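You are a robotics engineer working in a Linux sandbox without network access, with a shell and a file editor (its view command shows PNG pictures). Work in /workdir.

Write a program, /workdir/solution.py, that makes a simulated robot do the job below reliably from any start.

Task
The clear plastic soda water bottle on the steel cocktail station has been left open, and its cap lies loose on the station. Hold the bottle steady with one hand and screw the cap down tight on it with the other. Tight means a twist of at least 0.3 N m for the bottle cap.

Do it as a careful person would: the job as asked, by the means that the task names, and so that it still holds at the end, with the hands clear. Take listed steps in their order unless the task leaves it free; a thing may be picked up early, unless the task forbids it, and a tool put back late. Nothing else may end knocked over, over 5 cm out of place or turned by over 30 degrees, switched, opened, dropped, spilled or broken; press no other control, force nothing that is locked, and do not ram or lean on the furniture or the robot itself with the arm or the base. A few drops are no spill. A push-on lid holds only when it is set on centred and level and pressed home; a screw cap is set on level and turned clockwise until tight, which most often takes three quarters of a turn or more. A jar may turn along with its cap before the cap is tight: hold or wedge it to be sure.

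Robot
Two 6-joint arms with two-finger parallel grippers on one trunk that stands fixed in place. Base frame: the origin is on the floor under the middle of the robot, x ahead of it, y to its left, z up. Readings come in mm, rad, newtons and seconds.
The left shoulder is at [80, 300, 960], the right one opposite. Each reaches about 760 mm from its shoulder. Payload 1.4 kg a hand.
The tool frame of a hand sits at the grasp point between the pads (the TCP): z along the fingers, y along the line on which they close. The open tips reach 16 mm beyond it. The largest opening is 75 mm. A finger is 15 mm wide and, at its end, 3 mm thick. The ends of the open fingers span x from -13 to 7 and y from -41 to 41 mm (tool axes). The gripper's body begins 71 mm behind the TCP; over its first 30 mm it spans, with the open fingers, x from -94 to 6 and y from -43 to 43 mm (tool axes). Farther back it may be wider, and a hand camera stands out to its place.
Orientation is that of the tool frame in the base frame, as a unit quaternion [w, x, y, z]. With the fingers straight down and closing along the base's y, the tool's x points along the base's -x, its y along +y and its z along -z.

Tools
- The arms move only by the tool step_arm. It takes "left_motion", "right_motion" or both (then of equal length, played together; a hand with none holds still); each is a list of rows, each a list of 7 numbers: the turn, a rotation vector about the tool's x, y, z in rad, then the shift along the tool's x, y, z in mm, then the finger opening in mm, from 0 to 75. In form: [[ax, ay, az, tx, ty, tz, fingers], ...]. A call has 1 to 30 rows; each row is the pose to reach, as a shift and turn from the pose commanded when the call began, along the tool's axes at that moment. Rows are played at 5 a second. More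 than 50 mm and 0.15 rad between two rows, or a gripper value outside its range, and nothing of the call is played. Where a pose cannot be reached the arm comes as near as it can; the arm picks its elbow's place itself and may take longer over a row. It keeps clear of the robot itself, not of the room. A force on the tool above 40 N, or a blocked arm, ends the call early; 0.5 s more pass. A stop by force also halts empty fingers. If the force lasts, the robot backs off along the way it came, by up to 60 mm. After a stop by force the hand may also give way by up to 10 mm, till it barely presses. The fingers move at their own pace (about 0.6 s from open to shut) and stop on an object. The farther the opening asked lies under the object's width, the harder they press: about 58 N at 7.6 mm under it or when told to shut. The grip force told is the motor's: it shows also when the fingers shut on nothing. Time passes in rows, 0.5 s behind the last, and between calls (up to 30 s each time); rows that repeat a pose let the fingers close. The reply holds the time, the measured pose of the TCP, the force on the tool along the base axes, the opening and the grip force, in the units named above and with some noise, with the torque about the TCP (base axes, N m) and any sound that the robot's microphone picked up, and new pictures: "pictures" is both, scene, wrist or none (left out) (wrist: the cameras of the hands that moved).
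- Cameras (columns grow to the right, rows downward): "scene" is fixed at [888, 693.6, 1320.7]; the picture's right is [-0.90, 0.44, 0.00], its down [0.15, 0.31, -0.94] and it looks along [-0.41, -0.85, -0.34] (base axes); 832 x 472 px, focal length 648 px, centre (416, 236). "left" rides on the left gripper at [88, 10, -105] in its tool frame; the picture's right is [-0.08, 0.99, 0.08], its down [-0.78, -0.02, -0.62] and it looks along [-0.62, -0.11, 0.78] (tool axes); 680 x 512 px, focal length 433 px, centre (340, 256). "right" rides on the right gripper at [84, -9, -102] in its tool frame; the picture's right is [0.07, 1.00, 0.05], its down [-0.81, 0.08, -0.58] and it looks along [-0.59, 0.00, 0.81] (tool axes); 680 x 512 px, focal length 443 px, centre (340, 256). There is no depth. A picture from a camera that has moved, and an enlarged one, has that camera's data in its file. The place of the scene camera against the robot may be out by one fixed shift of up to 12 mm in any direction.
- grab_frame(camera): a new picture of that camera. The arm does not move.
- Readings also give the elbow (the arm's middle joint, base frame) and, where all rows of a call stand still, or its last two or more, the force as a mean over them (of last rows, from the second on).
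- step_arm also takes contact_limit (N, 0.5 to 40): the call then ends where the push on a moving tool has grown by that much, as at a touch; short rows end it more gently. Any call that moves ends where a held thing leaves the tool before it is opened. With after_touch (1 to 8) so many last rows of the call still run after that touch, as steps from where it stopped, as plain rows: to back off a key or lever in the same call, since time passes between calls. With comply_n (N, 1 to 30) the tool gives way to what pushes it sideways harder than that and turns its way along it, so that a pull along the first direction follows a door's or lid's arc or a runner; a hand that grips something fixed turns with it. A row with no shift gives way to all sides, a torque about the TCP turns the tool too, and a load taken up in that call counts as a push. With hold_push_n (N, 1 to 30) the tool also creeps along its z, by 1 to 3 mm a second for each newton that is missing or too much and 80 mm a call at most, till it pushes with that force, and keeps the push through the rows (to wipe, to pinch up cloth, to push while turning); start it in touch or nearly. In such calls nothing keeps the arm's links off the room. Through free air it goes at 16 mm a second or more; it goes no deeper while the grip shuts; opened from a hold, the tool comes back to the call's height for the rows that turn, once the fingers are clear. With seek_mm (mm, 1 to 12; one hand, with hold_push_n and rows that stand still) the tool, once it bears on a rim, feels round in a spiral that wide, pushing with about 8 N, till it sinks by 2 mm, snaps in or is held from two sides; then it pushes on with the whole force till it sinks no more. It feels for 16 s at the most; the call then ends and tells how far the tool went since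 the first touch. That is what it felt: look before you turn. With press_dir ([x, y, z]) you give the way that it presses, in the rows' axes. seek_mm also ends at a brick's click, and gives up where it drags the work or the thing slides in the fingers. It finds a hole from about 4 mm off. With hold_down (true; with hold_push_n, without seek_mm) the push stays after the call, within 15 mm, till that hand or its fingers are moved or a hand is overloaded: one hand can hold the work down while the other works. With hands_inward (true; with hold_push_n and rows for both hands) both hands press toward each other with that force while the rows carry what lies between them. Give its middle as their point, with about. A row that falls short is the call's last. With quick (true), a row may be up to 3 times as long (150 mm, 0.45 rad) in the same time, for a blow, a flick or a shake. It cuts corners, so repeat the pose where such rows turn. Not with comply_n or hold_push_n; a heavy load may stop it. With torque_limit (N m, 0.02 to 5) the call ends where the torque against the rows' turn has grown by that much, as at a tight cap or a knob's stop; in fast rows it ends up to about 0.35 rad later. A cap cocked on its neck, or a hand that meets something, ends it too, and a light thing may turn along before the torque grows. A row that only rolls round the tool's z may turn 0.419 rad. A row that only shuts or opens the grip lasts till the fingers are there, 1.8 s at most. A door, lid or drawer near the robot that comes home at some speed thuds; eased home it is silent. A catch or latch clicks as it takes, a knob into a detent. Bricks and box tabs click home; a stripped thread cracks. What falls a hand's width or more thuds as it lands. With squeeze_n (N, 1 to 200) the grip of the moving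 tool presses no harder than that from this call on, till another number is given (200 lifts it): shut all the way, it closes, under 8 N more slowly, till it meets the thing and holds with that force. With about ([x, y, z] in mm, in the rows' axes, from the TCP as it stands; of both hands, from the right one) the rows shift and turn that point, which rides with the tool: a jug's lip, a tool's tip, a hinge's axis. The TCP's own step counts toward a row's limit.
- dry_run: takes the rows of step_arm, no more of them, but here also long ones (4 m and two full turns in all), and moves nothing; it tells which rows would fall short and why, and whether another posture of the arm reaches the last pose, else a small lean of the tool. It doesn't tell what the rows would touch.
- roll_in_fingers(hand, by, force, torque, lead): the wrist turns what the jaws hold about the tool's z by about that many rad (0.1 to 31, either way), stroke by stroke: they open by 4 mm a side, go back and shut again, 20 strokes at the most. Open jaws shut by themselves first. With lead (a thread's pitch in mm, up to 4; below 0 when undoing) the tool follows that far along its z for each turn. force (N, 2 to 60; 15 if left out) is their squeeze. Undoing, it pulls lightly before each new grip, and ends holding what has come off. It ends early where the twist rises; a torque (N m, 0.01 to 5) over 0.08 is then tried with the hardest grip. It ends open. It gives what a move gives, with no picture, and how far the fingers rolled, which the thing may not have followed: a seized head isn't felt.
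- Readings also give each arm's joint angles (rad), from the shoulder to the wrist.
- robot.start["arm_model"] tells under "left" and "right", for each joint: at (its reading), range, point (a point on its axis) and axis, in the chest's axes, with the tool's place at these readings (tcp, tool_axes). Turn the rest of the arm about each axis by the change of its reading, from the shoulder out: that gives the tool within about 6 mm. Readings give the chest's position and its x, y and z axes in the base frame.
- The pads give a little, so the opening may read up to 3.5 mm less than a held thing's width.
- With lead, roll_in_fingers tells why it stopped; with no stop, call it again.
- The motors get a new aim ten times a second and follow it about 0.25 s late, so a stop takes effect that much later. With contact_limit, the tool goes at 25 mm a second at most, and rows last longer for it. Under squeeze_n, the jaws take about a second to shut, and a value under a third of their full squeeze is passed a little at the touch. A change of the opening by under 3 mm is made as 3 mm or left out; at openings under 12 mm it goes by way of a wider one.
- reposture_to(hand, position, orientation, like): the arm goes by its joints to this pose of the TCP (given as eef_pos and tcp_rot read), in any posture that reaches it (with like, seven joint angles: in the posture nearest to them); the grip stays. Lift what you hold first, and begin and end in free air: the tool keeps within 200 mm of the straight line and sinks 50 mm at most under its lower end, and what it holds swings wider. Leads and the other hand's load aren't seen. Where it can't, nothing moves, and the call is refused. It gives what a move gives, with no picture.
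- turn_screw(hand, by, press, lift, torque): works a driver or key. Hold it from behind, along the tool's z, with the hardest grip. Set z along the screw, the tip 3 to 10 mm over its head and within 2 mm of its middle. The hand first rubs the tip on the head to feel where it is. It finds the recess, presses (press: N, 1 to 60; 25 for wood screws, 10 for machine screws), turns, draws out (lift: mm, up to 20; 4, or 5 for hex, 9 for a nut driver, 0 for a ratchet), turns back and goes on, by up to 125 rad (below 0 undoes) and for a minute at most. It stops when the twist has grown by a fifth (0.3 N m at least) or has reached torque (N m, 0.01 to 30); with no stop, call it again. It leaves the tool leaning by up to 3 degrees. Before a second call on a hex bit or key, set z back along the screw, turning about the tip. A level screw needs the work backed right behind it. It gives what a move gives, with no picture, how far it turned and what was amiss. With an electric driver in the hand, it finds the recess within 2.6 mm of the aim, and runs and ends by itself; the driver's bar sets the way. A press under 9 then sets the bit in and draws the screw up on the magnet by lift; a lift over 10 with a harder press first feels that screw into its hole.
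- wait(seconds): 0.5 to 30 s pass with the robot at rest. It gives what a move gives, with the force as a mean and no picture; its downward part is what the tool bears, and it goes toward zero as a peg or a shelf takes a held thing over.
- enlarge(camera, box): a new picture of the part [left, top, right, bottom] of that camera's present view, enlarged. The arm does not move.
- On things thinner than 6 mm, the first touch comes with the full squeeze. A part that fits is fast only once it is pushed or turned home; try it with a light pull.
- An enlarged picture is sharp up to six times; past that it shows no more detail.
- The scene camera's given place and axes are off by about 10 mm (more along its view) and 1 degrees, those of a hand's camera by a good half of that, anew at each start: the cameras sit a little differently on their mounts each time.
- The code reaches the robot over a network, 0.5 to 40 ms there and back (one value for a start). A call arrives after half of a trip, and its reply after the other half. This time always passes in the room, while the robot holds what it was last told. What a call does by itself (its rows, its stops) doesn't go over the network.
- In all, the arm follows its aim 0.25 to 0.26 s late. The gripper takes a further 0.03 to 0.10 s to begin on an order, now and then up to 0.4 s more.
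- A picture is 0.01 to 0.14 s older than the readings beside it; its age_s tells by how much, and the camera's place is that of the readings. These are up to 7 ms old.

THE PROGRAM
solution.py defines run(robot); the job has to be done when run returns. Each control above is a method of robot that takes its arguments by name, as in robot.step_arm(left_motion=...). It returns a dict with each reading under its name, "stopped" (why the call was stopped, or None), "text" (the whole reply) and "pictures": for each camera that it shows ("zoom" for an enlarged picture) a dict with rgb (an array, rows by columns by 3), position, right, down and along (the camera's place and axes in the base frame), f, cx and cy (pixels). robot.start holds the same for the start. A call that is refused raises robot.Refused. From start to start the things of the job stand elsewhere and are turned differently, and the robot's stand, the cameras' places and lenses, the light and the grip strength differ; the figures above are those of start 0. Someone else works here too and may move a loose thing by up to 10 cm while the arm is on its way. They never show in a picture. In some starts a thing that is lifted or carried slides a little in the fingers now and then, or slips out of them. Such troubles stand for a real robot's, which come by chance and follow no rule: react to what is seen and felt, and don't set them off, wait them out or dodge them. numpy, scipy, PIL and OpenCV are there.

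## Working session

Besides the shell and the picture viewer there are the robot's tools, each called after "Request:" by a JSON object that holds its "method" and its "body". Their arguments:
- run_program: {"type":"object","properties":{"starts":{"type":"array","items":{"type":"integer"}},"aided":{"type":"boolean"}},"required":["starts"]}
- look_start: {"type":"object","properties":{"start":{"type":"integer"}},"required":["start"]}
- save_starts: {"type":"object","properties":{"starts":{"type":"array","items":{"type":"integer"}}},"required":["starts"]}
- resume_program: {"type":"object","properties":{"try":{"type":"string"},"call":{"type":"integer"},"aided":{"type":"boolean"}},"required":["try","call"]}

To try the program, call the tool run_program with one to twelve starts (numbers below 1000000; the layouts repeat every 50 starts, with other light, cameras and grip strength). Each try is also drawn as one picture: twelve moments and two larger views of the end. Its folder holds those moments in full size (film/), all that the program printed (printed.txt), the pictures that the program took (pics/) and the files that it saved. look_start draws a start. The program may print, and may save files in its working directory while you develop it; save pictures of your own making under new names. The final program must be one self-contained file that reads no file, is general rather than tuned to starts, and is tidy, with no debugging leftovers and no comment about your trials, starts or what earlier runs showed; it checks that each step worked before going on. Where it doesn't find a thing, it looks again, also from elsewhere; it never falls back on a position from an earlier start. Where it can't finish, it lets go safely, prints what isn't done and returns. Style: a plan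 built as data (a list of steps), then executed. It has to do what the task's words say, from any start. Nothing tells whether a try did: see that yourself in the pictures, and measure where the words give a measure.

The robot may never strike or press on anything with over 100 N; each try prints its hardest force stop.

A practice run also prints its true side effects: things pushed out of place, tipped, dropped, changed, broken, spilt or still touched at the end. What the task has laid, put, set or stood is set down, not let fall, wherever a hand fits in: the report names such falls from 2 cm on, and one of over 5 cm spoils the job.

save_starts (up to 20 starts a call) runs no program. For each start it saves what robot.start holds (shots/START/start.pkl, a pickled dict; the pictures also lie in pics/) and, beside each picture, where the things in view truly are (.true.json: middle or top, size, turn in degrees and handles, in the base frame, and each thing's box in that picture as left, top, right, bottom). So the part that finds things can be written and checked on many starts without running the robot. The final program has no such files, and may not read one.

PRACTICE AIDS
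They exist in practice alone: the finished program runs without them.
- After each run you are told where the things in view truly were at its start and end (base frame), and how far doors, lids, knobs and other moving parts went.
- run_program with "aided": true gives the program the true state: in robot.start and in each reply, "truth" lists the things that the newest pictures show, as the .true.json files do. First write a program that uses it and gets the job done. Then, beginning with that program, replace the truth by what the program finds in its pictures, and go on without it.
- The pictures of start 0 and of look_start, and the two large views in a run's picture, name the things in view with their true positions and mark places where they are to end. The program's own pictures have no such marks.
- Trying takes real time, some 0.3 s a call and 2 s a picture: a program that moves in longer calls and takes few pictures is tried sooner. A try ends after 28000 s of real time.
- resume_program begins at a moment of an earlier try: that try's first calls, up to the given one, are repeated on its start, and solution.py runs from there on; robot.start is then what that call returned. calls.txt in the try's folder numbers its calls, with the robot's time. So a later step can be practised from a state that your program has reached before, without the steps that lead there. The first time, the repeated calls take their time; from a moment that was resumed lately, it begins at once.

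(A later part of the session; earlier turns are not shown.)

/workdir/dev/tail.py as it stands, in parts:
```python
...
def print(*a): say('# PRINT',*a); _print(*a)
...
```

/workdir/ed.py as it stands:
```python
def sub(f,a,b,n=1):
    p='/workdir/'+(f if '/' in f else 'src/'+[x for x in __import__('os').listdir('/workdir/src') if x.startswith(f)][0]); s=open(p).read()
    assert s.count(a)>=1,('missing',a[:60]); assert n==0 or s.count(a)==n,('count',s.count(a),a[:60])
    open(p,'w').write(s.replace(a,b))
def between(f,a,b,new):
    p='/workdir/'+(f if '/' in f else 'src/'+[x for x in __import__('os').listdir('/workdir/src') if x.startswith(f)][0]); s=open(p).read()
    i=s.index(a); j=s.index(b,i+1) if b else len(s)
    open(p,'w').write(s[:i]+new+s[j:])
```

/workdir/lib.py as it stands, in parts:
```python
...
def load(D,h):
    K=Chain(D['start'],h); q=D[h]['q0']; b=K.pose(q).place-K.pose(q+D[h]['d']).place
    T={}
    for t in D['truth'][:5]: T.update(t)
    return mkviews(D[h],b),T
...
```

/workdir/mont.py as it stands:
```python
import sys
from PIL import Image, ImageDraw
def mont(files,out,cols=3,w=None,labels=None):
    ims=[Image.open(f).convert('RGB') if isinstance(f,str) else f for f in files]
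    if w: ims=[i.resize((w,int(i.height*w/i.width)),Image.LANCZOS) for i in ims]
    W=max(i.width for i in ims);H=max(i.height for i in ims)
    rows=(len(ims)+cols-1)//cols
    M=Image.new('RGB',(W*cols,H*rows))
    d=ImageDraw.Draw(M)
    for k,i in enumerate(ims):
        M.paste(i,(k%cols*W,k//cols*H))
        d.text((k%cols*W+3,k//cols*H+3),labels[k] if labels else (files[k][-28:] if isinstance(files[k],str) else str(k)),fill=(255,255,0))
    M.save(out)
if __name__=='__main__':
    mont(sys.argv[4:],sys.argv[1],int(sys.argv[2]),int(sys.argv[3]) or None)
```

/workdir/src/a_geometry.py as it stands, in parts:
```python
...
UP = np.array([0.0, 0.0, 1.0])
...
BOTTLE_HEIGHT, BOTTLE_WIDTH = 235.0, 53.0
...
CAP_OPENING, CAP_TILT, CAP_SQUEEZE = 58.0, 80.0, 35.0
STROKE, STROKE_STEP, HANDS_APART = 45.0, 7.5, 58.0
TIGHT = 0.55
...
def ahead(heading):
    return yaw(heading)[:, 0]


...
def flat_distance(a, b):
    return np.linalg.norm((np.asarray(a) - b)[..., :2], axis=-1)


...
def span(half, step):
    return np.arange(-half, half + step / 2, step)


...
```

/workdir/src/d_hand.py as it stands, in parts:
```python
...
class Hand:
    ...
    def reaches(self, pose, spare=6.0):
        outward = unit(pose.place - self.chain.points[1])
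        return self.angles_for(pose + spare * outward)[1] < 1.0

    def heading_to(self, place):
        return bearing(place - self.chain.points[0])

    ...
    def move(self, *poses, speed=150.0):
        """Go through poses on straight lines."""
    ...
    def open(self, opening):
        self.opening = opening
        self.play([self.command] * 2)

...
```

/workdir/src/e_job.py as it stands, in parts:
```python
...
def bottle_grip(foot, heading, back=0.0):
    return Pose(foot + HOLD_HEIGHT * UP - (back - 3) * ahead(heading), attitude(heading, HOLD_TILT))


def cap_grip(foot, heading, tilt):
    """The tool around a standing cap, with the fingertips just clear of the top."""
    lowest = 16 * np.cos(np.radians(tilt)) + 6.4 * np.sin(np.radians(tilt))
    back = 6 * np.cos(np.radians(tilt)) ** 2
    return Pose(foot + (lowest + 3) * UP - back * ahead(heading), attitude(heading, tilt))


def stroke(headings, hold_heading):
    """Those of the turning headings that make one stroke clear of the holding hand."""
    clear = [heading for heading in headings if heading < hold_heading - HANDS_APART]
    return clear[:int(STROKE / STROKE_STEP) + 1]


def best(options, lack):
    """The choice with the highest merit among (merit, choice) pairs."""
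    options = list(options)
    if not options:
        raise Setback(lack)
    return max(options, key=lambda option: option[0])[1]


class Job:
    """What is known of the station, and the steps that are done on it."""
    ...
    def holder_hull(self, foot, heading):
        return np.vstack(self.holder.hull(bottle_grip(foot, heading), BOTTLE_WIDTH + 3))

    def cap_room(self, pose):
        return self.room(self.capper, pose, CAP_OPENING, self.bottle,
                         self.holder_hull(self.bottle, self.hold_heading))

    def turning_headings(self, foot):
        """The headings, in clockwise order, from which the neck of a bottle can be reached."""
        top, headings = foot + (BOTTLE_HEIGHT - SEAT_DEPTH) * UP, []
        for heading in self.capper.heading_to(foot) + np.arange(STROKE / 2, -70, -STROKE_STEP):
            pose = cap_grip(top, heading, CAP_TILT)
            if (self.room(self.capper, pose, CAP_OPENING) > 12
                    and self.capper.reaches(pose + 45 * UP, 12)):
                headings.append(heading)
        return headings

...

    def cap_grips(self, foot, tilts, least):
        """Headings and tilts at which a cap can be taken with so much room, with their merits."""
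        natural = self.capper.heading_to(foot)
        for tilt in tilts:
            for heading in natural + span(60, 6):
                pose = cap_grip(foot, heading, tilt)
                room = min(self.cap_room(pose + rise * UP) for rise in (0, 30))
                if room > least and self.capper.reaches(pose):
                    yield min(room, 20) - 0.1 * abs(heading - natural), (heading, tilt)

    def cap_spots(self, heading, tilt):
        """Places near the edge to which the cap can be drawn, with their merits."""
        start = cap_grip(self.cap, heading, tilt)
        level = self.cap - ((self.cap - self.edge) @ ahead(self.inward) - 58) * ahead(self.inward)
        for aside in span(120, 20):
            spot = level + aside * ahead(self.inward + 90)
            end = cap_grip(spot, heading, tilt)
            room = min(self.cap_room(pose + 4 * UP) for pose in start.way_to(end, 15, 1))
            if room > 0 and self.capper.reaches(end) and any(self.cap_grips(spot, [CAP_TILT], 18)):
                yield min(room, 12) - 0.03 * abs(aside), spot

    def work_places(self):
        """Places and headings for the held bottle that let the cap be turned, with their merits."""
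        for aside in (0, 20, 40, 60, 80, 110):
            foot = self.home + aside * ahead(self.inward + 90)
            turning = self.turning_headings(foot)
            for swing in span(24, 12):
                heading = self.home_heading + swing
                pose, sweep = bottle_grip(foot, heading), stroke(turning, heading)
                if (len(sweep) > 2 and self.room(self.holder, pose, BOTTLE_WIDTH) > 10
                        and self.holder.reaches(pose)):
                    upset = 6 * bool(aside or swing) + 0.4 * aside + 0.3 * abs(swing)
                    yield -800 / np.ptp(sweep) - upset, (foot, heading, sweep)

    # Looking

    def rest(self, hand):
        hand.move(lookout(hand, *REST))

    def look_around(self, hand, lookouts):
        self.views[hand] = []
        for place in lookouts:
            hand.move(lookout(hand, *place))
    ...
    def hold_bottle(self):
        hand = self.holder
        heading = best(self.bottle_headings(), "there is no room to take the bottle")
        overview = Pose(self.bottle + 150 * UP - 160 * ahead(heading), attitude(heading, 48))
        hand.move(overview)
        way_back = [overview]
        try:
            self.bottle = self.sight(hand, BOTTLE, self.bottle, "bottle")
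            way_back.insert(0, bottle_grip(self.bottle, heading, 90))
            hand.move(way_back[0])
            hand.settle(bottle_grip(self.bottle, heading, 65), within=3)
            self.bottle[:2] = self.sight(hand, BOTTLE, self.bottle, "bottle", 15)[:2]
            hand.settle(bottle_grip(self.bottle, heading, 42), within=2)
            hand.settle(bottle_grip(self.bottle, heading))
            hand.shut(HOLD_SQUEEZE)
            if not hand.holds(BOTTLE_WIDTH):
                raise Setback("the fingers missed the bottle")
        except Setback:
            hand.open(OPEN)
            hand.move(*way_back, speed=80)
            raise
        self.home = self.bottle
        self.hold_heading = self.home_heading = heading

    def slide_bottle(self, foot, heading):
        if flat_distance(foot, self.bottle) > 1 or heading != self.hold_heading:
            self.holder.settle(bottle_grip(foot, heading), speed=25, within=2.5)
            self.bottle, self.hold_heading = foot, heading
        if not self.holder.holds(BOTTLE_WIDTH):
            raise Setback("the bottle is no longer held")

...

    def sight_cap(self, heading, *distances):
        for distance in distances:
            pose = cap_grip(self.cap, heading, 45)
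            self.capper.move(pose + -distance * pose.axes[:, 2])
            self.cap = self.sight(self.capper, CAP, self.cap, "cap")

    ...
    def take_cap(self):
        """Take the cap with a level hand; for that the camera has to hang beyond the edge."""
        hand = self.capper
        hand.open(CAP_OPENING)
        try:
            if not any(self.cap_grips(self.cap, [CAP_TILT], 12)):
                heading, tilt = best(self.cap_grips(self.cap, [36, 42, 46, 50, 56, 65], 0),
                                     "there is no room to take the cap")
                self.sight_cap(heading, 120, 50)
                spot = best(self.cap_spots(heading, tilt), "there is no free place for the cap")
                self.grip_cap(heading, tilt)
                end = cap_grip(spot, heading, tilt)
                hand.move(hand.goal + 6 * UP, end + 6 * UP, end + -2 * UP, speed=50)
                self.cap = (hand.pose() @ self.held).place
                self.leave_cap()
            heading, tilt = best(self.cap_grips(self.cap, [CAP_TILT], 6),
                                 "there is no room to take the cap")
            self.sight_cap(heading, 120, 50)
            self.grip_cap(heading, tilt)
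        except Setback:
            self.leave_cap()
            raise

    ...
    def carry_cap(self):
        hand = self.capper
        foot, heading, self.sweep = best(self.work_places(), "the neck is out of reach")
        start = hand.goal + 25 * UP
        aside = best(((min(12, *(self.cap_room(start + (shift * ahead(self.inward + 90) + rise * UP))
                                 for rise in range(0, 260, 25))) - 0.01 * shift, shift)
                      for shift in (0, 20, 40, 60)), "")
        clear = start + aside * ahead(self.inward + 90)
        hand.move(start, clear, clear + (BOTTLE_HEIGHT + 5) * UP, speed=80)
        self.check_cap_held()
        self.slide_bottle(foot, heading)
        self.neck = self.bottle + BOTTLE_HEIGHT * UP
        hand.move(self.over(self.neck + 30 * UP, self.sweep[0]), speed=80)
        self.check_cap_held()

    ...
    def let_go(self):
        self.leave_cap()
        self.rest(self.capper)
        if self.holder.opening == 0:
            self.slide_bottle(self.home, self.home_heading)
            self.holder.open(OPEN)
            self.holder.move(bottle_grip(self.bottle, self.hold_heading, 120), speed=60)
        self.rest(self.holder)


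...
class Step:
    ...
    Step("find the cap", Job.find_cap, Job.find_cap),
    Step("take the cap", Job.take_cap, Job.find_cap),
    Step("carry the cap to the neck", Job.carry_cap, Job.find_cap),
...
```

```bash
cd /workdir && cat mk.sh dev/tail.py rep.py ed.py vm.py; ls runs
```

```text
cd /workdir; cat src/*.py dev/tail.py > solution.py; python3 -c "import solution"

# ---- dev logging (not part of the final program)
import pickle, traceback, time, sys
np.set_printoptions(precision=1,suppress=True,linewidth=250)
_T=[]; _S=[]; _J={}; _TR={}
def say(*a): _T.append(' '.join(str(x) for x in a))
def _where():
    f=sys._getframe(); n=[]
    while f:
        if isinstance(f.f_locals.get('self'),Job): n.append(f.f_code.co_name)
        f=f.f_back
    return n[0] if n else ''
def _truth(r):
    if 'truth' not in r: return
    t=r['truth']; t=t['things'] if isinstance(t,dict) else t
    oth=[x['centre'][:2] for x in t if x['name'].endswith('bottle') and not x['name'].startswith('soda')]
    _TR.setdefault('oth',[]); _TR['oth']+= [o for o in oth if o not in _TR['oth']]
    for x in t:
        if x['name']=='soda water bottle': _TR['B']=x
        if x['name']=='still water bottle': _TR['S']=x
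        if x['name']=='bottle cap' and x['centre'][1]>-330 and all(np.hypot(*np.subtract(o,x['centre'][:2]))>8 for o in _TR['oth']): _TR['C']=x
def _tr(): return ' '.join(f"{k}{np.array(_TR[k]['centre'])} y{_TR[k]['yaw']:.0f} t{_TR[k]['tilt']:.0f}" for k in 'BC' if k in _TR)
class _Proxy:
    def __init__(s,robot): s._r=robot; s.start=robot.start; s.Refused=robot.Refused; s.n=0; _truth(robot.start)
    def __getattr__(s,name):
        def call(**kw):
            r=getattr(s._r,name)(**kw); s.n+=1; _truth(r); j=_J.get('job')
            if name=='step_arm' and j:
                h=j.capper if 'left_motion' in kw else j.holder; h.readings.update(r); p=h.pose()
                ex=[(k,v) for k,v in r.items() if not k.startswith(('left_','right_','chest','left joints','right joints')) and k not in('stopped','clock','text','pictures','truth')]
                w=_where(); g=''
                if w in('seat_cap','tighten','lower_cap','stroke') and j.neck is not None: g=f' rel{(j.capper.pose()@j.held).place-j.neck} T{r["left_ft_torque"][2]}/{r["right_ft_torque"][2]}'
                say(f"{s.n} {w} {h.side[0]} t{r['clock']:.0f} p{np.round(p.place)} e{p.place-h.goal.place} r{np.degrees(turn_vector(p.axes@h.goal.axes.T))} o{h.read('opening')}{g}",_tr(),r['stopped'] or '',ex or '')
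            return r
        return call
def _name(o): return [k for k,v in globals().items() if v is o][0]
def _pack(v): return (cv2.imencode('.png',v.rgb)[1],v.focal,v.centre,v.position.copy(),v.axes.copy(),np.packbits(v.free>0))
def _wrap(cls,name,fn):
    old=getattr(cls,name)
    def new(*a,**k):
        t=time.time(); r=old(*a,**k); fn(a,r,time.time()-t); return r
    setattr(cls,name,new)
def _s(a,r,t):
    n=_name(a[0]); k={'CAP':'C','BOTTLE':'B','STILL_WATER':'S'}.get(n); tr=_TR.get(k)
    tr=tr and np.r_[tr['centre'][:2],tr['foot_top_z'][0]]
    say(f'# {len(_S)} search {n} v{len(a[1])} {r[0]} s{r[1]:.2f} moved{r[0]-a[2] if len(a[1])==1 else ""} err{r[0]-tr if tr is not None else ""} {t:.1f}s'); _S.append((n,[_pack(v) for v in a[1]],[np.copy(x) for x in a[2:]],(r[0].copy(),r[1]),tr))
def _m(a,r,t):
    n=_name(a[0]); j=_J['job']; x=''
    if n=='NECK':
        x=f' rel{r[0].place-j.held_cap().place}'
        if 'C' in _TR: x+=f" true{np.subtract(_TR['B']['centre'],_TR['C']['centre'])+[0,0,128.5]} t{_TR['B']['tilt']:.0f}/{_TR['C']['tilt']:.0f}"
    say(f'# {len(_S)} {n[:5]} lean{np.degrees(r[0].axes[:2,2])} s{r[1]:.2f} moved{r[0].place-a[2].place}{x}'); _S.append((n,[_pack(a[1])],(a[2].place,a[2].axes,*a[3:]),(r[0].place,r[0].axes,r[1]),dict(_TR,cap=j.held_cap().place)))
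_wrap(Outline,'search',_s); _wrap(Outline,'measure',_m)
_wrap(Job,'__init__',lambda a,r,t:_J.update(job=a[0]))
_wrap(Hand,'calibrate',lambda a,r,t:say('# cal',a[0].side,np.degrees(a[0].offsets[3:]),a[0].shift,'lens',a[0].lens,'room %.1f'%r[1]))
_best=best
def best(o,l):
    t=time.time(); o=list(o); say('#b',l[-12:],len(o),max(o,key=lambda x:x[0]) if o else '','%.1fs'%(time.time()-t)); return _best(o,l)
_fe=front_edge
def front_edge(v,b,h):
    r=_fe(v,b,h); say('# edge %.1f'%r[0],r[1],'depth %.0f'%flat_distance(r[1],b)); return r
_print=print
def print(*a): say('# PRINT',*a); _print(*a)
_run=run
def run(robot):
    try: _run(_Proxy(robot))
    except Exception: say('# CRASH',traceback.format_exc()); _print(traceback.format_exc()[-400:])
    finally:
        open('log.txt','w').write('\n'.join(_T).replace('np.float64','')+'\n'); pickle.dump(_S,open('see.pkl','wb'))
import sys,glob,re,collections
# rep.py RUN [pattern] : compact report
pat=sys.argv[2] if len(sys.argv)>2 else 'PRINT|CRASH'
for f in sorted(glob.glob(f'/workdir/runs/{sys.argv[1]}/log.txt' if 'start' in sys.argv[1] else f'/workdir/runs/{sys.argv[1]}*/log.txt')):
    L=open(f).read().split('\n'); c=collections.Counter(l.split()[1] for l in L if l[:1].isdigit())
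    tw=[re.search(r' T(\S+)',l).group(1) for l in L if ' tighten ' in l and ' T' in l]
    print('==',f.split('/')[-2],'seat',c['seat_cap'],'tighten',c['tighten'],'slide',c['slide_bottle'],'tw',*tw[-4:])
    for l in L:
        if re.search(pat,l): print(re.sub(r'\s+',' ',re.sub(r'\.(?=[ \]])|,|array|(?<=\.\d\d)\d+','',l)).replace('[ ','[').replace(' ]',']')[:int(sys.argv[3]) if len(sys.argv)>3 else 160])
def sub(f,a,b,n=1):
    p='/workdir/'+(f if '/' in f else 'src/'+[x for x in __import__('os').listdir('/workdir/src') if x.startswith(f)][0]); s=open(p).read()
    assert s.count(a)>=1,('missing',a[:60]); assert n==0 or s.count(a)==n,('count',s.count(a),a[:60])
    open(p,'w').write(s.replace(a,b))
def between(f,a,b,new):
    p='/workdir/'+(f if '/' in f else 'src/'+[x for x in __import__('os').listdir('/workdir/src') if x.startswith(f)][0]); s=open(p).read()
    i=s.index(a); j=s.index(b,i+1) if b else len(s)
    open(p,'w').write(s[:i]+new+s[j:])
from lib import *
# vm.py run:idx,idx ... -> overlay montage
ims=[];lab=[]
for a in sys.argv[2:]:
    run,idx=a.split(':'); S=seen('runs/'+run)
    for i in (map(int,idx.split(',')) if idx else [i for i,s in enumerate(S) if s[0]=='NECK']):
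        n,vs,args,res,tr=S[i]
        for pv in vs:
            v=unpack(pv); O=globals()[n]
            if len(res)==3:
                it=[(O.pixels(v,res[0],res[1])[0],(255,0,0))]
                if n=='NECK' and S[i-1][0]=='CAP_FROM_BELOW': it.append((CAP_FROM_BELOW.pixels(v,*S[i-1][3][:2])[0],(0,255,0)))
            else: it=[(O.pixels(v,res[0])[0],(255,0,0))]
            ims.append(draw(v,it)); lab.append(f'{run}:{i}')
c=int(sys.argv[1]); mont(ims,'pics/m.png',c,min(680,1560//c),lab)
003_start0
004_start0
004_start28
004_start5
005_start19
005_start5
005_start7
006_start7
007_start0
007_start11
007_start17
007_start2
007_start21
007_start23
007_start30
007_start34
007_start37
007_start56
007_start66
007_start89
008_start17
008_start23
008_start66
009_start7
010_start0
010_start11
011_start0
011_start17
012_start0
013_start0
014_start0
015_start0
015_start17
015_start34
015_start66
```

```bash
cd /workdir && ls runs/015_start34 runs/015_start34/film | head -40; python3 rep.py 015 'PRINT|CRASH|#b|edge|search' 170; cat lib.py; ls shots | head -60 | tr '\n' ' '
```

```text
runs/015_start34:
calls.txt
film
film.png
log.txt
pics
printed.txt
see.pkl
solution.py

runs/015_start34/film:
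00_0s.png
01_12s.png
02_38s.png
03_50s.png
04_63s.png
05_74s.png
06_86s.png
07_97s.png
08_110s.png
09_123s.png
10_139s.png
11_151s.png
== 015_start0 seat 11 tighten 77 slide 6 tw -0.05/-0.09 -0.03/-0.01 0.52/-0.42 0.63/-0.56
# 0 search BOTTLE v4 [683.7 -69.4 782.9] s0.48 moved err[1.7 4.6 -0.1] 13.7s
# 1 search BOTTLE v4 [683.7 -79.8 784.7] s0.45 moved err[1.7 -5.8 1.7] 0.3s
# edge 3.9 [602.9 -74.9 782.9] depth 81
# 2 search STILL_WATER v4 [653.8 -223.3 784.5] s0.43 moved err[0.8 2.7 1.5] 1.1s
#b e the bottle 15 ((6.0) (20.28)) 0.1s
# 3 search BOTTLE v1 [682.4 -66.8 785.6] s0.66 moved[-1.3 2.6 2.7] err[0.4 7.2 2.6] 0.2s
# 4 search BOTTLE v1 [676.9 -71.8 782.6] s0.40 moved[-5.5 -5 -3] err[-5.1 2.2 -0.4] 0.1s
# 5 search CAP v4 [666 106.9 777.9] s0.43 moved err[7 3.9 -5.1] 1.4s
#b take the cap 10 ((16.26) ((0.32) 80.0)) 0.0s
# 6 search CAP v1 [664.4 109.7 782.5] s0.78 moved[-1.7 2.9 4.6] err[5.4 6.7 -0.5] 0.2s
# 7 search CAP v1 [663.8 113.4 783.1] s0.75 moved[-0.6 3.7 0.6] err[4.8 10.4 0.1] 0.2s
#b out of reach 8 ((-63.86) (([672.9 -11.9 785.6]) (44.28) [(-19.46) (-26.96) (-34.46) (-41.96) (-49.46)])) 0.3s
#b 4 (12.0 0) 0.0s
== 015_start17 seat 10 tighten 57 slide 0 tw -0.1/-0.12 -0.02/0.06 0.51/-0.46 0.59/-0.57
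# 0 search BOTTLE v4 [493.7 -66.2 785.5] s0.50 moved err[-1.3 3.8 1.5] 15.8s
# 1 search BOTTLE v4 [498.2 -73.7 784.3] s0.38 moved err[3.2 -3.7 0.3] 0.4s
# edge -6.3 [407.2 -56.7 785.5] depth 87
# 2 search STILL_WATER v4 [445 -249.7 788.3] s0.33 moved err[-0 3.3 4.3] 1.5s
#b e the bottle 15 ((14.57) (28.32)) 0.1s
# 3 search BOTTLE v1 [492.3 -65.8 786.9] s0.65 moved[-1.4 0.4 1.4] err[-2.7 4.2 2.9] 0.2s
# 4 search BOTTLE v1 [489.7 -70.3 781.7] s0.54 moved[-2.6 -4.6 -5.2] err[-5.3 -0.3 -2.3] 0.1s
# 5 search CAP v4 [517.7 68.1 783.6] s0.43 moved err[-1.3 5.1 -0.4] 1.3s
#b take the cap 96 ((20.0) ((-26.88) 36)) 0.2s
# 6 search CAP v1 [518.9 65.3 784.8] s0.69 moved[1.2 -2.8 1.2] err[-0.1 2.3 0.8] 0.2s
# 7 search CAP v1 [517.5 66.3 785.9] s0.72 moved[-1.4 1 1] err[-1.5 3.3 1.9] 0.1s
#b for the cap 8 ((12.0) ([479.6 70.5 785.9])) 0.3s
#b take the cap 8 ((18.2) ((-10.95) 80.0)) 0.0s
# 8 search CAP v1 [479.5 68.8 785.7] s0.75 moved[1.2 0.1 0.2] err[-0.5 3.8 1.7] 0.2s
# 9 search CAP v1 [479.6 70.9 785.8] s0.81 moved[0.1 2 0.1] err[-0.4 5.9 1.8] 0.2s
#b out of reach 30 ((-17.77) (([489.7 -70.3 786.9]) (28.32) [(-33.27) (-40.77) (-48.27) (-55.77) (-63.27) (-70.77) (-78.27)])) 0.1s
#b 4 (12.0 0) 0.0s
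# CRASH Traceback (most recent call last):
== 015_start34 seat 0 tighten 0 slide 0 tw
# 0 search BOTTLE v4 [641.2 -10.4 771.6] s0.42 moved err[4.2 2.6 0.6] 15.9s
# 1 search BOTTLE v4 [639.9 -15.9 772.9] s0.45 moved err[2.9 -2.9 1.9] 0.4s
# edge -3.8 [599.3 -7.6 771.6] depth 42
# 2 search STILL_WATER v4 [637.9 -265.6 774.2] s0.40 moved err[2.9 2.4 3.2] 0.8s
#b e the bottle 20 ((14.07) (31.49)) 0.1s
# 3 search BOTTLE v1 [642.6 -8.5 773.6] s0.59 moved[1.4 1.9 2] err[5.6 4.5 2.6] 0.2s
# 4 search BOTTLE v1 [642.9 -9.9 776] s0.54 moved[0.3 -1.4 2.4] err[5.9 3.1 5] 0.1s
# 5 search CAP v4 [689.2 44.5 770.5] s0.38 moved err[5.2 1.5 -0.5] 1.3s
#b take the cap 0 0.1s
# PRINT Could not take the cap: there is no room to take the cap.
# 6 search CAP v4 [688.7 44.5 767.9] s0.39 moved err[4.7 1.5 -3.1] 1.6s
#b take the cap 0 0.1s
# PRINT Could not take the cap: there is no room to take the cap.
# 7 search CAP v4 [694.3 41.6 764] s0.37 moved err[10.3 -1.4 -7] 1.5s
#b take the cap 0 0.1s
# PRINT Could not take the cap: there is no room to take the cap.
# 8 search CAP v4 [688.5 44.2 768.3] s0.39 moved err[4.5 1.2 -2.7] 1.6s
#b take the cap 0 0.1s
# PRINT Could not take the cap: there is no room to take the cap.
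# 9 search CAP v4 [686.6 44.6 768.1] s0.35 moved err[2.6 1.6 -2.9] 1.5s
#b take the cap 0 0.1s
# PRINT Could not take the cap: there is no room to take the cap.
# 10 search CAP v4 [688.7 44.2 767.8] s0.39 moved err[4.7 1.2 -3.2] 1.6s
#b take the cap 0 0.1s
# PRINT Could not take the cap: there is no room to take the cap.
# PRINT Not done: take the cap carry the cap to the neck set the cap on the neck screw the cap tight.
== 015_start66 seat 10 tighten 168 slide 7 tw -0.04/-0.1 0.02/0.0 0.31/-0.22 0.72/-0.55
# 0 search BOTTLE v4 [637.9 -107.1 780.3] s0.42 moved err[3.9 1.9 -0.7] 15.6s
# 1 search BOTTLE v4 [629.4 -110.3 785.5] s0.36 moved err[-4.6 -1.3 4.5] 0.2s
# edge 3.8 [550.1 -113 780.3] depth 88
# 2 search STILL_WATER v4 [598 -209.4 783.5] s0.38 moved err[1 0.6 2.5] 0.8s
#b e the bottle 9 ((3.0) (-11.53)) 0.1s
# 3 search BOTTLE v1 [635.9 -106.2 781.8] s0.58 moved[-2 0.9 1.5] err[1.9 2.8 0.8] 0.2s
# 4 search BOTTLE v1 [633.5 -107.5 776] s0.56 moved[-2.3 -1.3 -5.7] err[-0.5 1.5 -5] 0.1s
# 5 search CAP v4 [606.1 120.2 778.5] s0.37 moved err[8.1 0.2 -2.5] 1.4s
#b take the cap 12 ((19.4) ((-12.22) 80.0)) 0.0s
# 6 search CAP v1 [608.7 119.1 776.7] s0.73 moved[2.5 -1.1 -1.8] err[10.7 -0.9 -4.3] 0.2s
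# 7 search CAP v1 [607.9 122.4 777.5] s0.76 moved[-0.8 3.3 0.7] err[9.9 2.4 -3.5] 0.2s
#b out of reach 3 ((-90.53) (([629.5 -47.6 781.8]) (12.46) [(-46.39) (-53.89) (-61.39)])) 0.2s
#b 4 (12.0 0) 0.0s
import glob,pickle,sys,time
for _f in sorted(glob.glob('/workdir/src/*.py')): exec(compile(open(_f).read(),_f,'exec'))
from mont import mont,Image
np.set_printoptions(precision=1,suppress=True,linewidth=200)
def rpose(r,side):
    w,x,y,z=r[side+'_tcp_rot']
    return np.array(r[side+'_eef_pos'],float),Rotation.from_quat([x,y,z,w]).as_matrix()
def truth(r):
    t=r['truth']; o={}
    for x in t:
        if x['name']=='soda water bottle': o['bottle']=np.r_[x['centre'][:2],x['foot_top_z'][0]]
        if x['name']=='still water bottle': o['still']=np.r_[x['centre'][:2],x['foot_top_z'][0]]
        if x['name']=='bottle cap' and x['centre'][2]<850: o['cap']=np.r_[x['centre'][:2],x['foot_top_z'][0]]
    return o
def mkviews(D,b=0):
    o=[]
    for c,p,R,fr in D['views']:
        v=View(c,p+b,R); v.free=fr.astype(np.float32); o.append(v)
    return o
def draw(v,items,crop=None,scale=1,gain=True):
    im=v.rgb.astype(np.float32)
    if gain: im=255*(im/255)**0.7
    im=cv2.resize(im.astype(np.uint8),None,fx=scale,fy=scale,interpolation=cv2.INTER_CUBIC)
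    for px,col in items:
        for u,w in np.reshape(px,(-1,2)):
            if abs(u)<5000 and abs(w)<5000: cv2.circle(im,(int((u+.5)*scale),int((w+.5)*scale)),1,col,-1)
    im=Image.fromarray(im)
    if crop is not None: im=im.crop([int(c*scale) for c in crop])
    return im.rotate(180)
def load(D,h):
    K=Chain(D['start'],h); q=D[h]['q0']; b=K.pose(q).place-K.pose(q+D[h]['d']).place
    T={}
    for t in D['truth'][:5]: T.update(t)
    return mkviews(D[h],b),T
def rect(v,foot,w=45,h0=-25,h1=255,s=3):
    u=unit((foot-v.position)*[1,1,0]); e=np.cross(u,UP)
    G=grid(np.arange(h1,h0,-1/s),np.arange(-w,w,1/s))
    px=v.project(foot+G[...,:1]*UP+G[...,1:]*e).astype(np.float32)
    im=cv2.remap((255*(v.rgb/255.)**.7).astype(np.uint8),px[...,0],px[...,1],cv2.INTER_CUBIC)
    for h in range(0,h1,10):
        y=int((h1-h)*s); cv2.line(im,(0,y),(12 if h%50 else 25,y),(255,255,0),1)
    for x in range(-40,41,10):
        for h in range(0,h1,10): cv2.circle(im,(int((x+w)*s),int((h1-h)*s)),1,(255,0,0),-1)
    return Image.fromarray(im)
def unpack(p):
    png,f,c,pos,ax,fr=p; rgb=cv2.imdecode(png,1)
    v=View(dict(rgb=rgb,f=f,cx=c[0]+.5,cy=c[1]+.5),pos,ax); v.free=np.unpackbits(fr).reshape(rgb.shape[:2]).astype(np.float32); return v
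def seen(run): return pickle.load(open(run+'/see.pkl','rb'))
0 1 10 11 12 13 14 15 16 17 18 19 2 20 21 22 23 24 25 26 27 28 29 3 30 31 32 33 34 35 36 37 38 39 4 5 6 7 8 9 
```

View /workdir/start0/pics/000_scene.png

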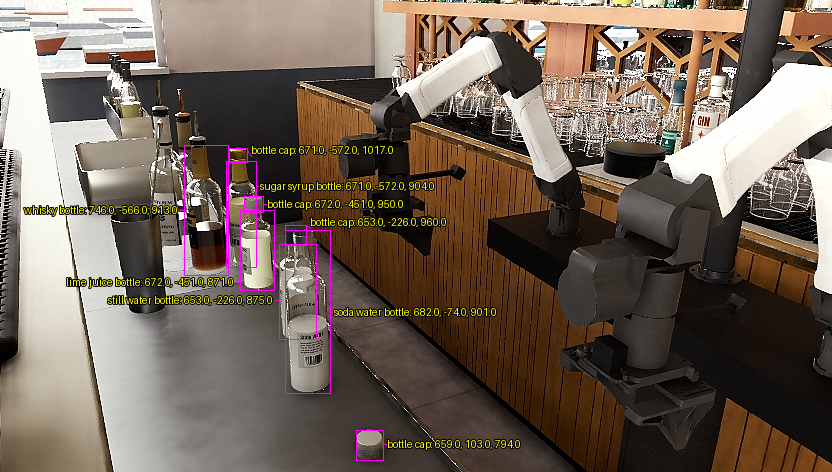

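```bash
cd /workdir && ls; ls shots/34 shots/34/pics; python3 - <<'E'
import json
d=json.load(open('shots/34/pics/000_scene.true.json'))
print(json.dumps(d)[:1500])
E
grep -l edge *.py
```

```text
A.pkl
B.pkl
an1.py
an2.py
an3.py
an4.py
an5.py
an6.py
an7.py
cmp.py
dev
ed.py
kin.py
lib.py
m1.py
mk.sh
mont.py
pics
prep.py
reach.py
rep.py
runs
shots
solution.py
src
start0
summ.py
t1.py
t10.py
t11.py
t2.py
t3.py
t4.py
t5.py
t6.py
t7.py
t8.py
t9.py
vm.py
shots/34:
pics
start.pkl

shots/34/pics:
000_left.json
000_left.png
000_left.true.json
000_right.json
000_right.png
000_right.true.json
000_scene.json
000_scene.png
000_scene.true.json
{"time_s": 0.0, "things": [{"name": "soda water bottle", "centre": [637.0, -13.0, 888.0], "size": [56.0, 56.0, 235.0], "yaw": -86.0, "tilt": 0, "foot_top_z": [771.0, 1006.0], "box": [472, 275, 519, 472]}, {"name": "still water bottle", "centre": [635.0, -268.0, 863.0], "size": [60.0, 60.0, 184.0], "yaw": -107.0, "tilt": 0, "foot_top_z": [771.0, 955.0], "box": [380, 423, 450, 472]}, {"name": "bottle cap", "centre": [635.0, -268.0, 947.0], "size": [38.0, 38.0, 22.0], "yaw": -107.0, "tilt": 0, "foot_top_z": [936.0, 958.0], "box": [395, 387, 434, 426]}, {"name": "bottle cap", "centre": [684.0, 43.0, 782.0], "size": [38.0, 38.0, 22.0], "yaw": 116.0, "tilt": 0, "foot_top_z": [771.0, 793.0], "box": [529, 428, 556, 455]}, {"name": "bar spoon", "centre": [781.0, -444.0, 946.0], "size": [23.0, 9.0, 356.0], "yaw": 146.0, "tilt": 16, "foot_top_z": [773.0, 1119.0], "box": [562, 237, 616, 472]}, {"name": "speed pourer", "centre": [668.0, -613.0, 1058.0], "size": [29.0, 29.0, 79.0], "yaw": 151.0, "tilt": 0, "foot_top_z": [1019.0, 1097.0], "box": [67, 382, 101, 472]}]}
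solution.py
t2.py
t3.py
```

```bash
cd /workdir && cat t3.py | head -50; python3 - <<'E'
import json,glob,numpy as np
for n in range(40):
    T={}
    for f in glob.glob(f'shots/{n}/pics/*.true.json'):
        for x in json.load(open(f))['things']:
            k=x['name']
            if k=='bottle cap' and x['centre'][2]>850: continue
            T[k]=x
    g=lambda k:(T[k]['centre'][:2] if k in T else None)
    print(n,'B',g('soda water bottle'),'C',g('bottle cap'),'S',g('still water bottle'),'L',g('lime juice bottle'),'z',T['soda water bottle']['foot_top_z'][0] if 'soda water bottle' in T else None)
E
```

```text
from lib import *
A=pickle.load(open('A.pkl','rb'))
def cap(r,h,rt): return Outline([(r,2,r,h-2,5)],[(r,0,1,9),(rt,h,1,9),(rt,h,-1,9)])
for n,D in A.items():
    for h in('left',):
        K=Chain(D['start'],h); q=D[h]['q0']; b=K.pose(q)[0]-K.pose(q+D[h]['d'])[0]
        V=mkviews(D[h],b)[1:7]
        T={}
        for t in D['truth'][:5]: T.update(t)
        x=np.r_[T['cap'],17,21,16.5]
        x[:3],_=climb(lambda y:cap(*x[3:]).score(V,y,1,5),x[:3],3)
        x[:3],_=climb(lambda y:cap(*x[3:]).score(V,y,1,2.5),x[:3],2)
        # per view size with distance held
        o=[]
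        for v in V[3:]:
            ray=unit(x[:3]-v.position); e1=unit(np.cross(ray,UP)); e2=np.cross(ray,e1)
            y=np.r_[0,0,x[3:]]
            for sp in(2.5,.7): y,s=climb(lambda y:cap(*y[2:]).score([v],x[:3]+y[0]*e1+y[1]*e2,1,sp),y,.7)
            o.append(f'{y} {s:.2f}')
        print(n,x[:3]-T['cap'],*o)
v=V[1]; f=v.edges(1.0,.7); Image.fromarray(np.clip(np.stack([f[0],np.abs(f[1]),-f[0]],-1)*255,0,255).astype(np.uint8)).rotate(180).save('pics/e.png')
0 B [682.0, -74.0] C [659.0, 103.0] S [653.0, -226.0] L [672.0, -451.0] z 783.0
1 B [619.0, 11.0] C [652.0, 94.0] S [651.0, -239.0] L None z 790.0
2 B [611.0, -149.0] C [665.0, -36.0] S [597.0, -356.0] L [562.0, -590.0] z 783.0
3 B [537.0, -51.0] C [556.0, 30.0] S [515.0, -289.0] L None z 787.0
4 B [613.0, -132.0] C [637.0, -17.0] S [573.0, -335.0] L [532.0, -571.0] z 779.0
5 B [575.0, -107.0] C [579.0, 57.0] S [572.0, -265.0] L [577.0, -493.0] z 781.0
6 B [609.0, -41.0] C [630.0, 31.0] S [566.0, -305.0] L None z 770.0
7 B [648.0, -62.0] C [654.0, 104.0] S [678.0, -237.0] L [689.0, -467.0] z 785.0
8 B [508.0, -92.0] C [541.0, 86.0] S [509.0, -231.0] L [486.0, -459.0] z 789.0
9 B [591.0, -168.0] C [616.0, 30.0] S [578.0, -306.0] L [575.0, -539.0] z 779.0
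10 B [635.0, -60.0] C [672.0, 124.0] S [678.0, -210.0] L None z 776.0
11 B [579.0, -118.0] C [623.0, 134.0] S [609.0, -195.0] L None z 778.0
12 B [627.0, -139.0] C [639.0, 29.0] S [583.0, -305.0] L [573.0, -539.0] z 781.0
13 B [626.0, -51.0] C [643.0, 57.0] S [579.0, -275.0] L [562.0, -502.0] z 775.0
14 B [617.0, -40.0] C [636.0, 38.0] S [621.0, -286.0] L [634.0, -539.0] z 784.0
15 B [621.0, -108.0] C [607.0, -4.0] S [547.0, -348.0] L [523.0, -574.0] z 780.0
16 B [634.0, -109.0] C [598.0, 120.0] S [597.0, -210.0] L [606.0, -454.0] z 781.0
17 B [495.0, -70.0] C [519.0, 63.0] S [445.0, -253.0] L [395.0, -496.0] z 784.0
18 B [669.0, -116.0] C [665.0, 76.0] S [677.0, -248.0] L [686.0, -473.0] z 783.0
19 B [654.0, 15.0] C [642.0, 169.0] S [653.0, -173.0] L [658.0, -407.0] z 777.0
20 B [608.0, -66.0] C [623.0, 67.0] S [601.0, -261.0] L [585.0, -497.0] z 780.0
21 B [634.0, -103.0] C [684.0, -11.0] S [599.0, -313.0] L [571.0, -549.0] z 782.0
22 B [614.0, -75.0] C [684.0, 79.0] S [627.0, -243.0] L [629.0, -468.0] z 782.0
23 B [633.0, -206.0] C [678.0, 32.0] S [634.0, -307.0] L [659.0, -537.0] z 789.0
24 B [555.0, -84.0] C [579.0, 74.0] S [596.0, -265.0] L [629.0, -485.0] z 785.0
25 B [625.0, 15.0] C [652.0, 122.0] S [644.0, -198.0] L [625.0, -452.0] z 773.0
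26 B [545.0, -43.0] C [584.0, 31.0] S [559.0, -275.0] L [553.0, -510.0] z 773.0
27 B [587.0, -139.0] C [635.0, 53.0] S [609.0, -273.0] L [600.0, -493.0] z 777.0
28 B [625.0, -96.0] C [616.0, 146.0] S [619.0, -184.0] L [602.0, -427.0] z 785.0
29 B [588.0, -213.0] C [657.0, 33.0] S [605.0, -312.0] L [568.0, -545.0] z 780.0
30 B [635.0, -188.0] C [634.0, 48.0] S [586.0, -269.0] L None z 775.0
31 B [642.0, -39.0] C [635.0, 189.0] S [632.0, -153.0] L [660.0, -388.0] z 773.0
32 B [676.0, -44.0] C [664.0, 80.0] S [653.0, -245.0] L [665.0, -475.0] z 779.0
33 B [630.0, -132.0] C [656.0, 50.0] S [629.0, -278.0] L [605.0, -515.0] z 773.0
34 B [637.0, -13.0] C [684.0, 43.0] S [635.0, -268.0] L None z 771.0
35 B [641.0, -49.0] C [634.0, 36.0] S [620.0, -306.0] L [596.0, -545.0] z 778.0
36 B [593.0, -18.0] C [640.0, 43.0] S [570.0, -268.0] L [562.0, -507.0] z 786.0
37 B [641.0, -76.0] C [553.0, 61.0] S [793.0, -186.0] L None z 786.0
38 B [599.0, -165.0] C [639.0, 37.0] S [592.0, -271.0] L [590.0, -507.0] z 789.0
39 B [669.0, -38.0] C [666.0, 51.0] S [670.0, -276.0] L [659.0, -497.0] z 777.0
```

```bash
cd /workdir && cat > /tmp/p.py <<'E'
from ed import *
between('e','    def cap_room(self, pose):','    def turning_headings','''    def cap_room(self, pose, stand=None):
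        foot, heading = stand or (self.bottle, self.hold_heading)
        return self.room(self.capper, pose, CAP_OPENING, foot, self.holder_hull(foot, heading))

''')
between('e','    def cap_grips(','    def cap_spots','''    def cap_grips(self, foot, tilts, least, stand=None):
        """Headings and tilts at which a cap can be taken with so much room, with their merits."""
        natural = self.capper.heading_to(foot)
        for tilt in tilts:
            for heading in natural + span(60, 6):
                pose = cap_grip(foot, heading, tilt)
                room = min(self.cap_room(pose + rise * UP, stand) for rise in (0, 30))
                if room > least and self.capper.reaches(pose):
                    yield min(room, 20) - 0.1 * abs(heading - natural), (heading, tilt)

''')
between('e','    def work_places(self):','    # Looking','''    def stands(self):
        """Places and headings to which the held bottle can be slid, with the upset of that."""
        yield 0, (self.home, self.home_heading)
        for aside in (-60, -40, -20, 0, 20, 40, 60, 80, 110):
            for swing in span(24, 12):
                stand = self.home + aside * ahead(self.inward + 90), self.home_heading + swing
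                pose = bottle_grip(*stand)
                if self.room(self.holder, pose, BOTTLE_WIDTH) > 10 and self.holder.reaches(pose):
                    yield 6 + 0.4 * abs(aside) + 0.3 * abs(swing), stand

    def roomy_stands(self):
        """Stands that leave room to take the cap, with their merits."""
        for upset, stand in self.stands():
            if flat_distance(stand[0], self.cap) >= flat_distance(self.bottle, self.cap):
                for merit, _ in self.cap_grips(self.cap, STEEP_TILTS[::2], 0, stand):
                    yield 3 * min(merit, 14) - upset, stand

    def work_stands(self):
        """Stands and strokes with which the cap can be turned, with their merits."""
        for upset, (foot, heading) in self.stands():
            sweep = stroke(self.turning_headings(foot), heading)
            if len(sweep) > 2:
                yield -800 / np.ptp(sweep) - upset, (foot, heading, sweep)

''')
sub('e','self.work_places()','self.work_stands()')
sub('e','[36, 42, 46, 50, 56, 65]','STEEP_TILTS')
sub('a','STROKE, STROKE_STEP,','STEEP_TILTS = [36, 42, 46, 50, 56, 65]\nSTROKE, STROKE_STEP,')
sub('e','''    def sight_cap(self''','''    def make_room(self):
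        if not any(self.cap_grips(self.cap, STEEP_TILTS + [CAP_TILT], 10)):
            self.slide_bottle(*best(self.roomy_stands(), "the cap is out of reach"))

    def sight_cap(self''')
sub('e','''    Step("take the cap"''','''    Step("make room beside the cap", Job.make_room, Job.find_cap),
    Step("take the cap"''')
sub('e','''        way_back = [overview]
''','''        self.way_out = [overview]
''')
sub('e','''            way_back.insert(0, bottle_grip(self.bottle, heading, 90))
            hand.move(way_back[0])
''','''            backs = [bottle_grip(self.bottle, heading, back) for back in (90, 80, 70)]
            self.way_out.insert(0, next(filter(hand.reaches, backs), backs[-1]))
            hand.move(self.way_out[0])
''')
sub('e','hand.move(*way_back, speed=80)','hand.move(*self.way_out, speed=80)')
sub('e','self.holder.move(bottle_grip(self.bottle, self.hold_heading, 120), speed=60)','self.holder.move(*self.way_out, speed=60)')
E
python3 /tmp/p.py 2>&1 || PYTHONPATH=/workdir python3 /tmp/p.py; sh mk.sh
```

```text
(no output)
```

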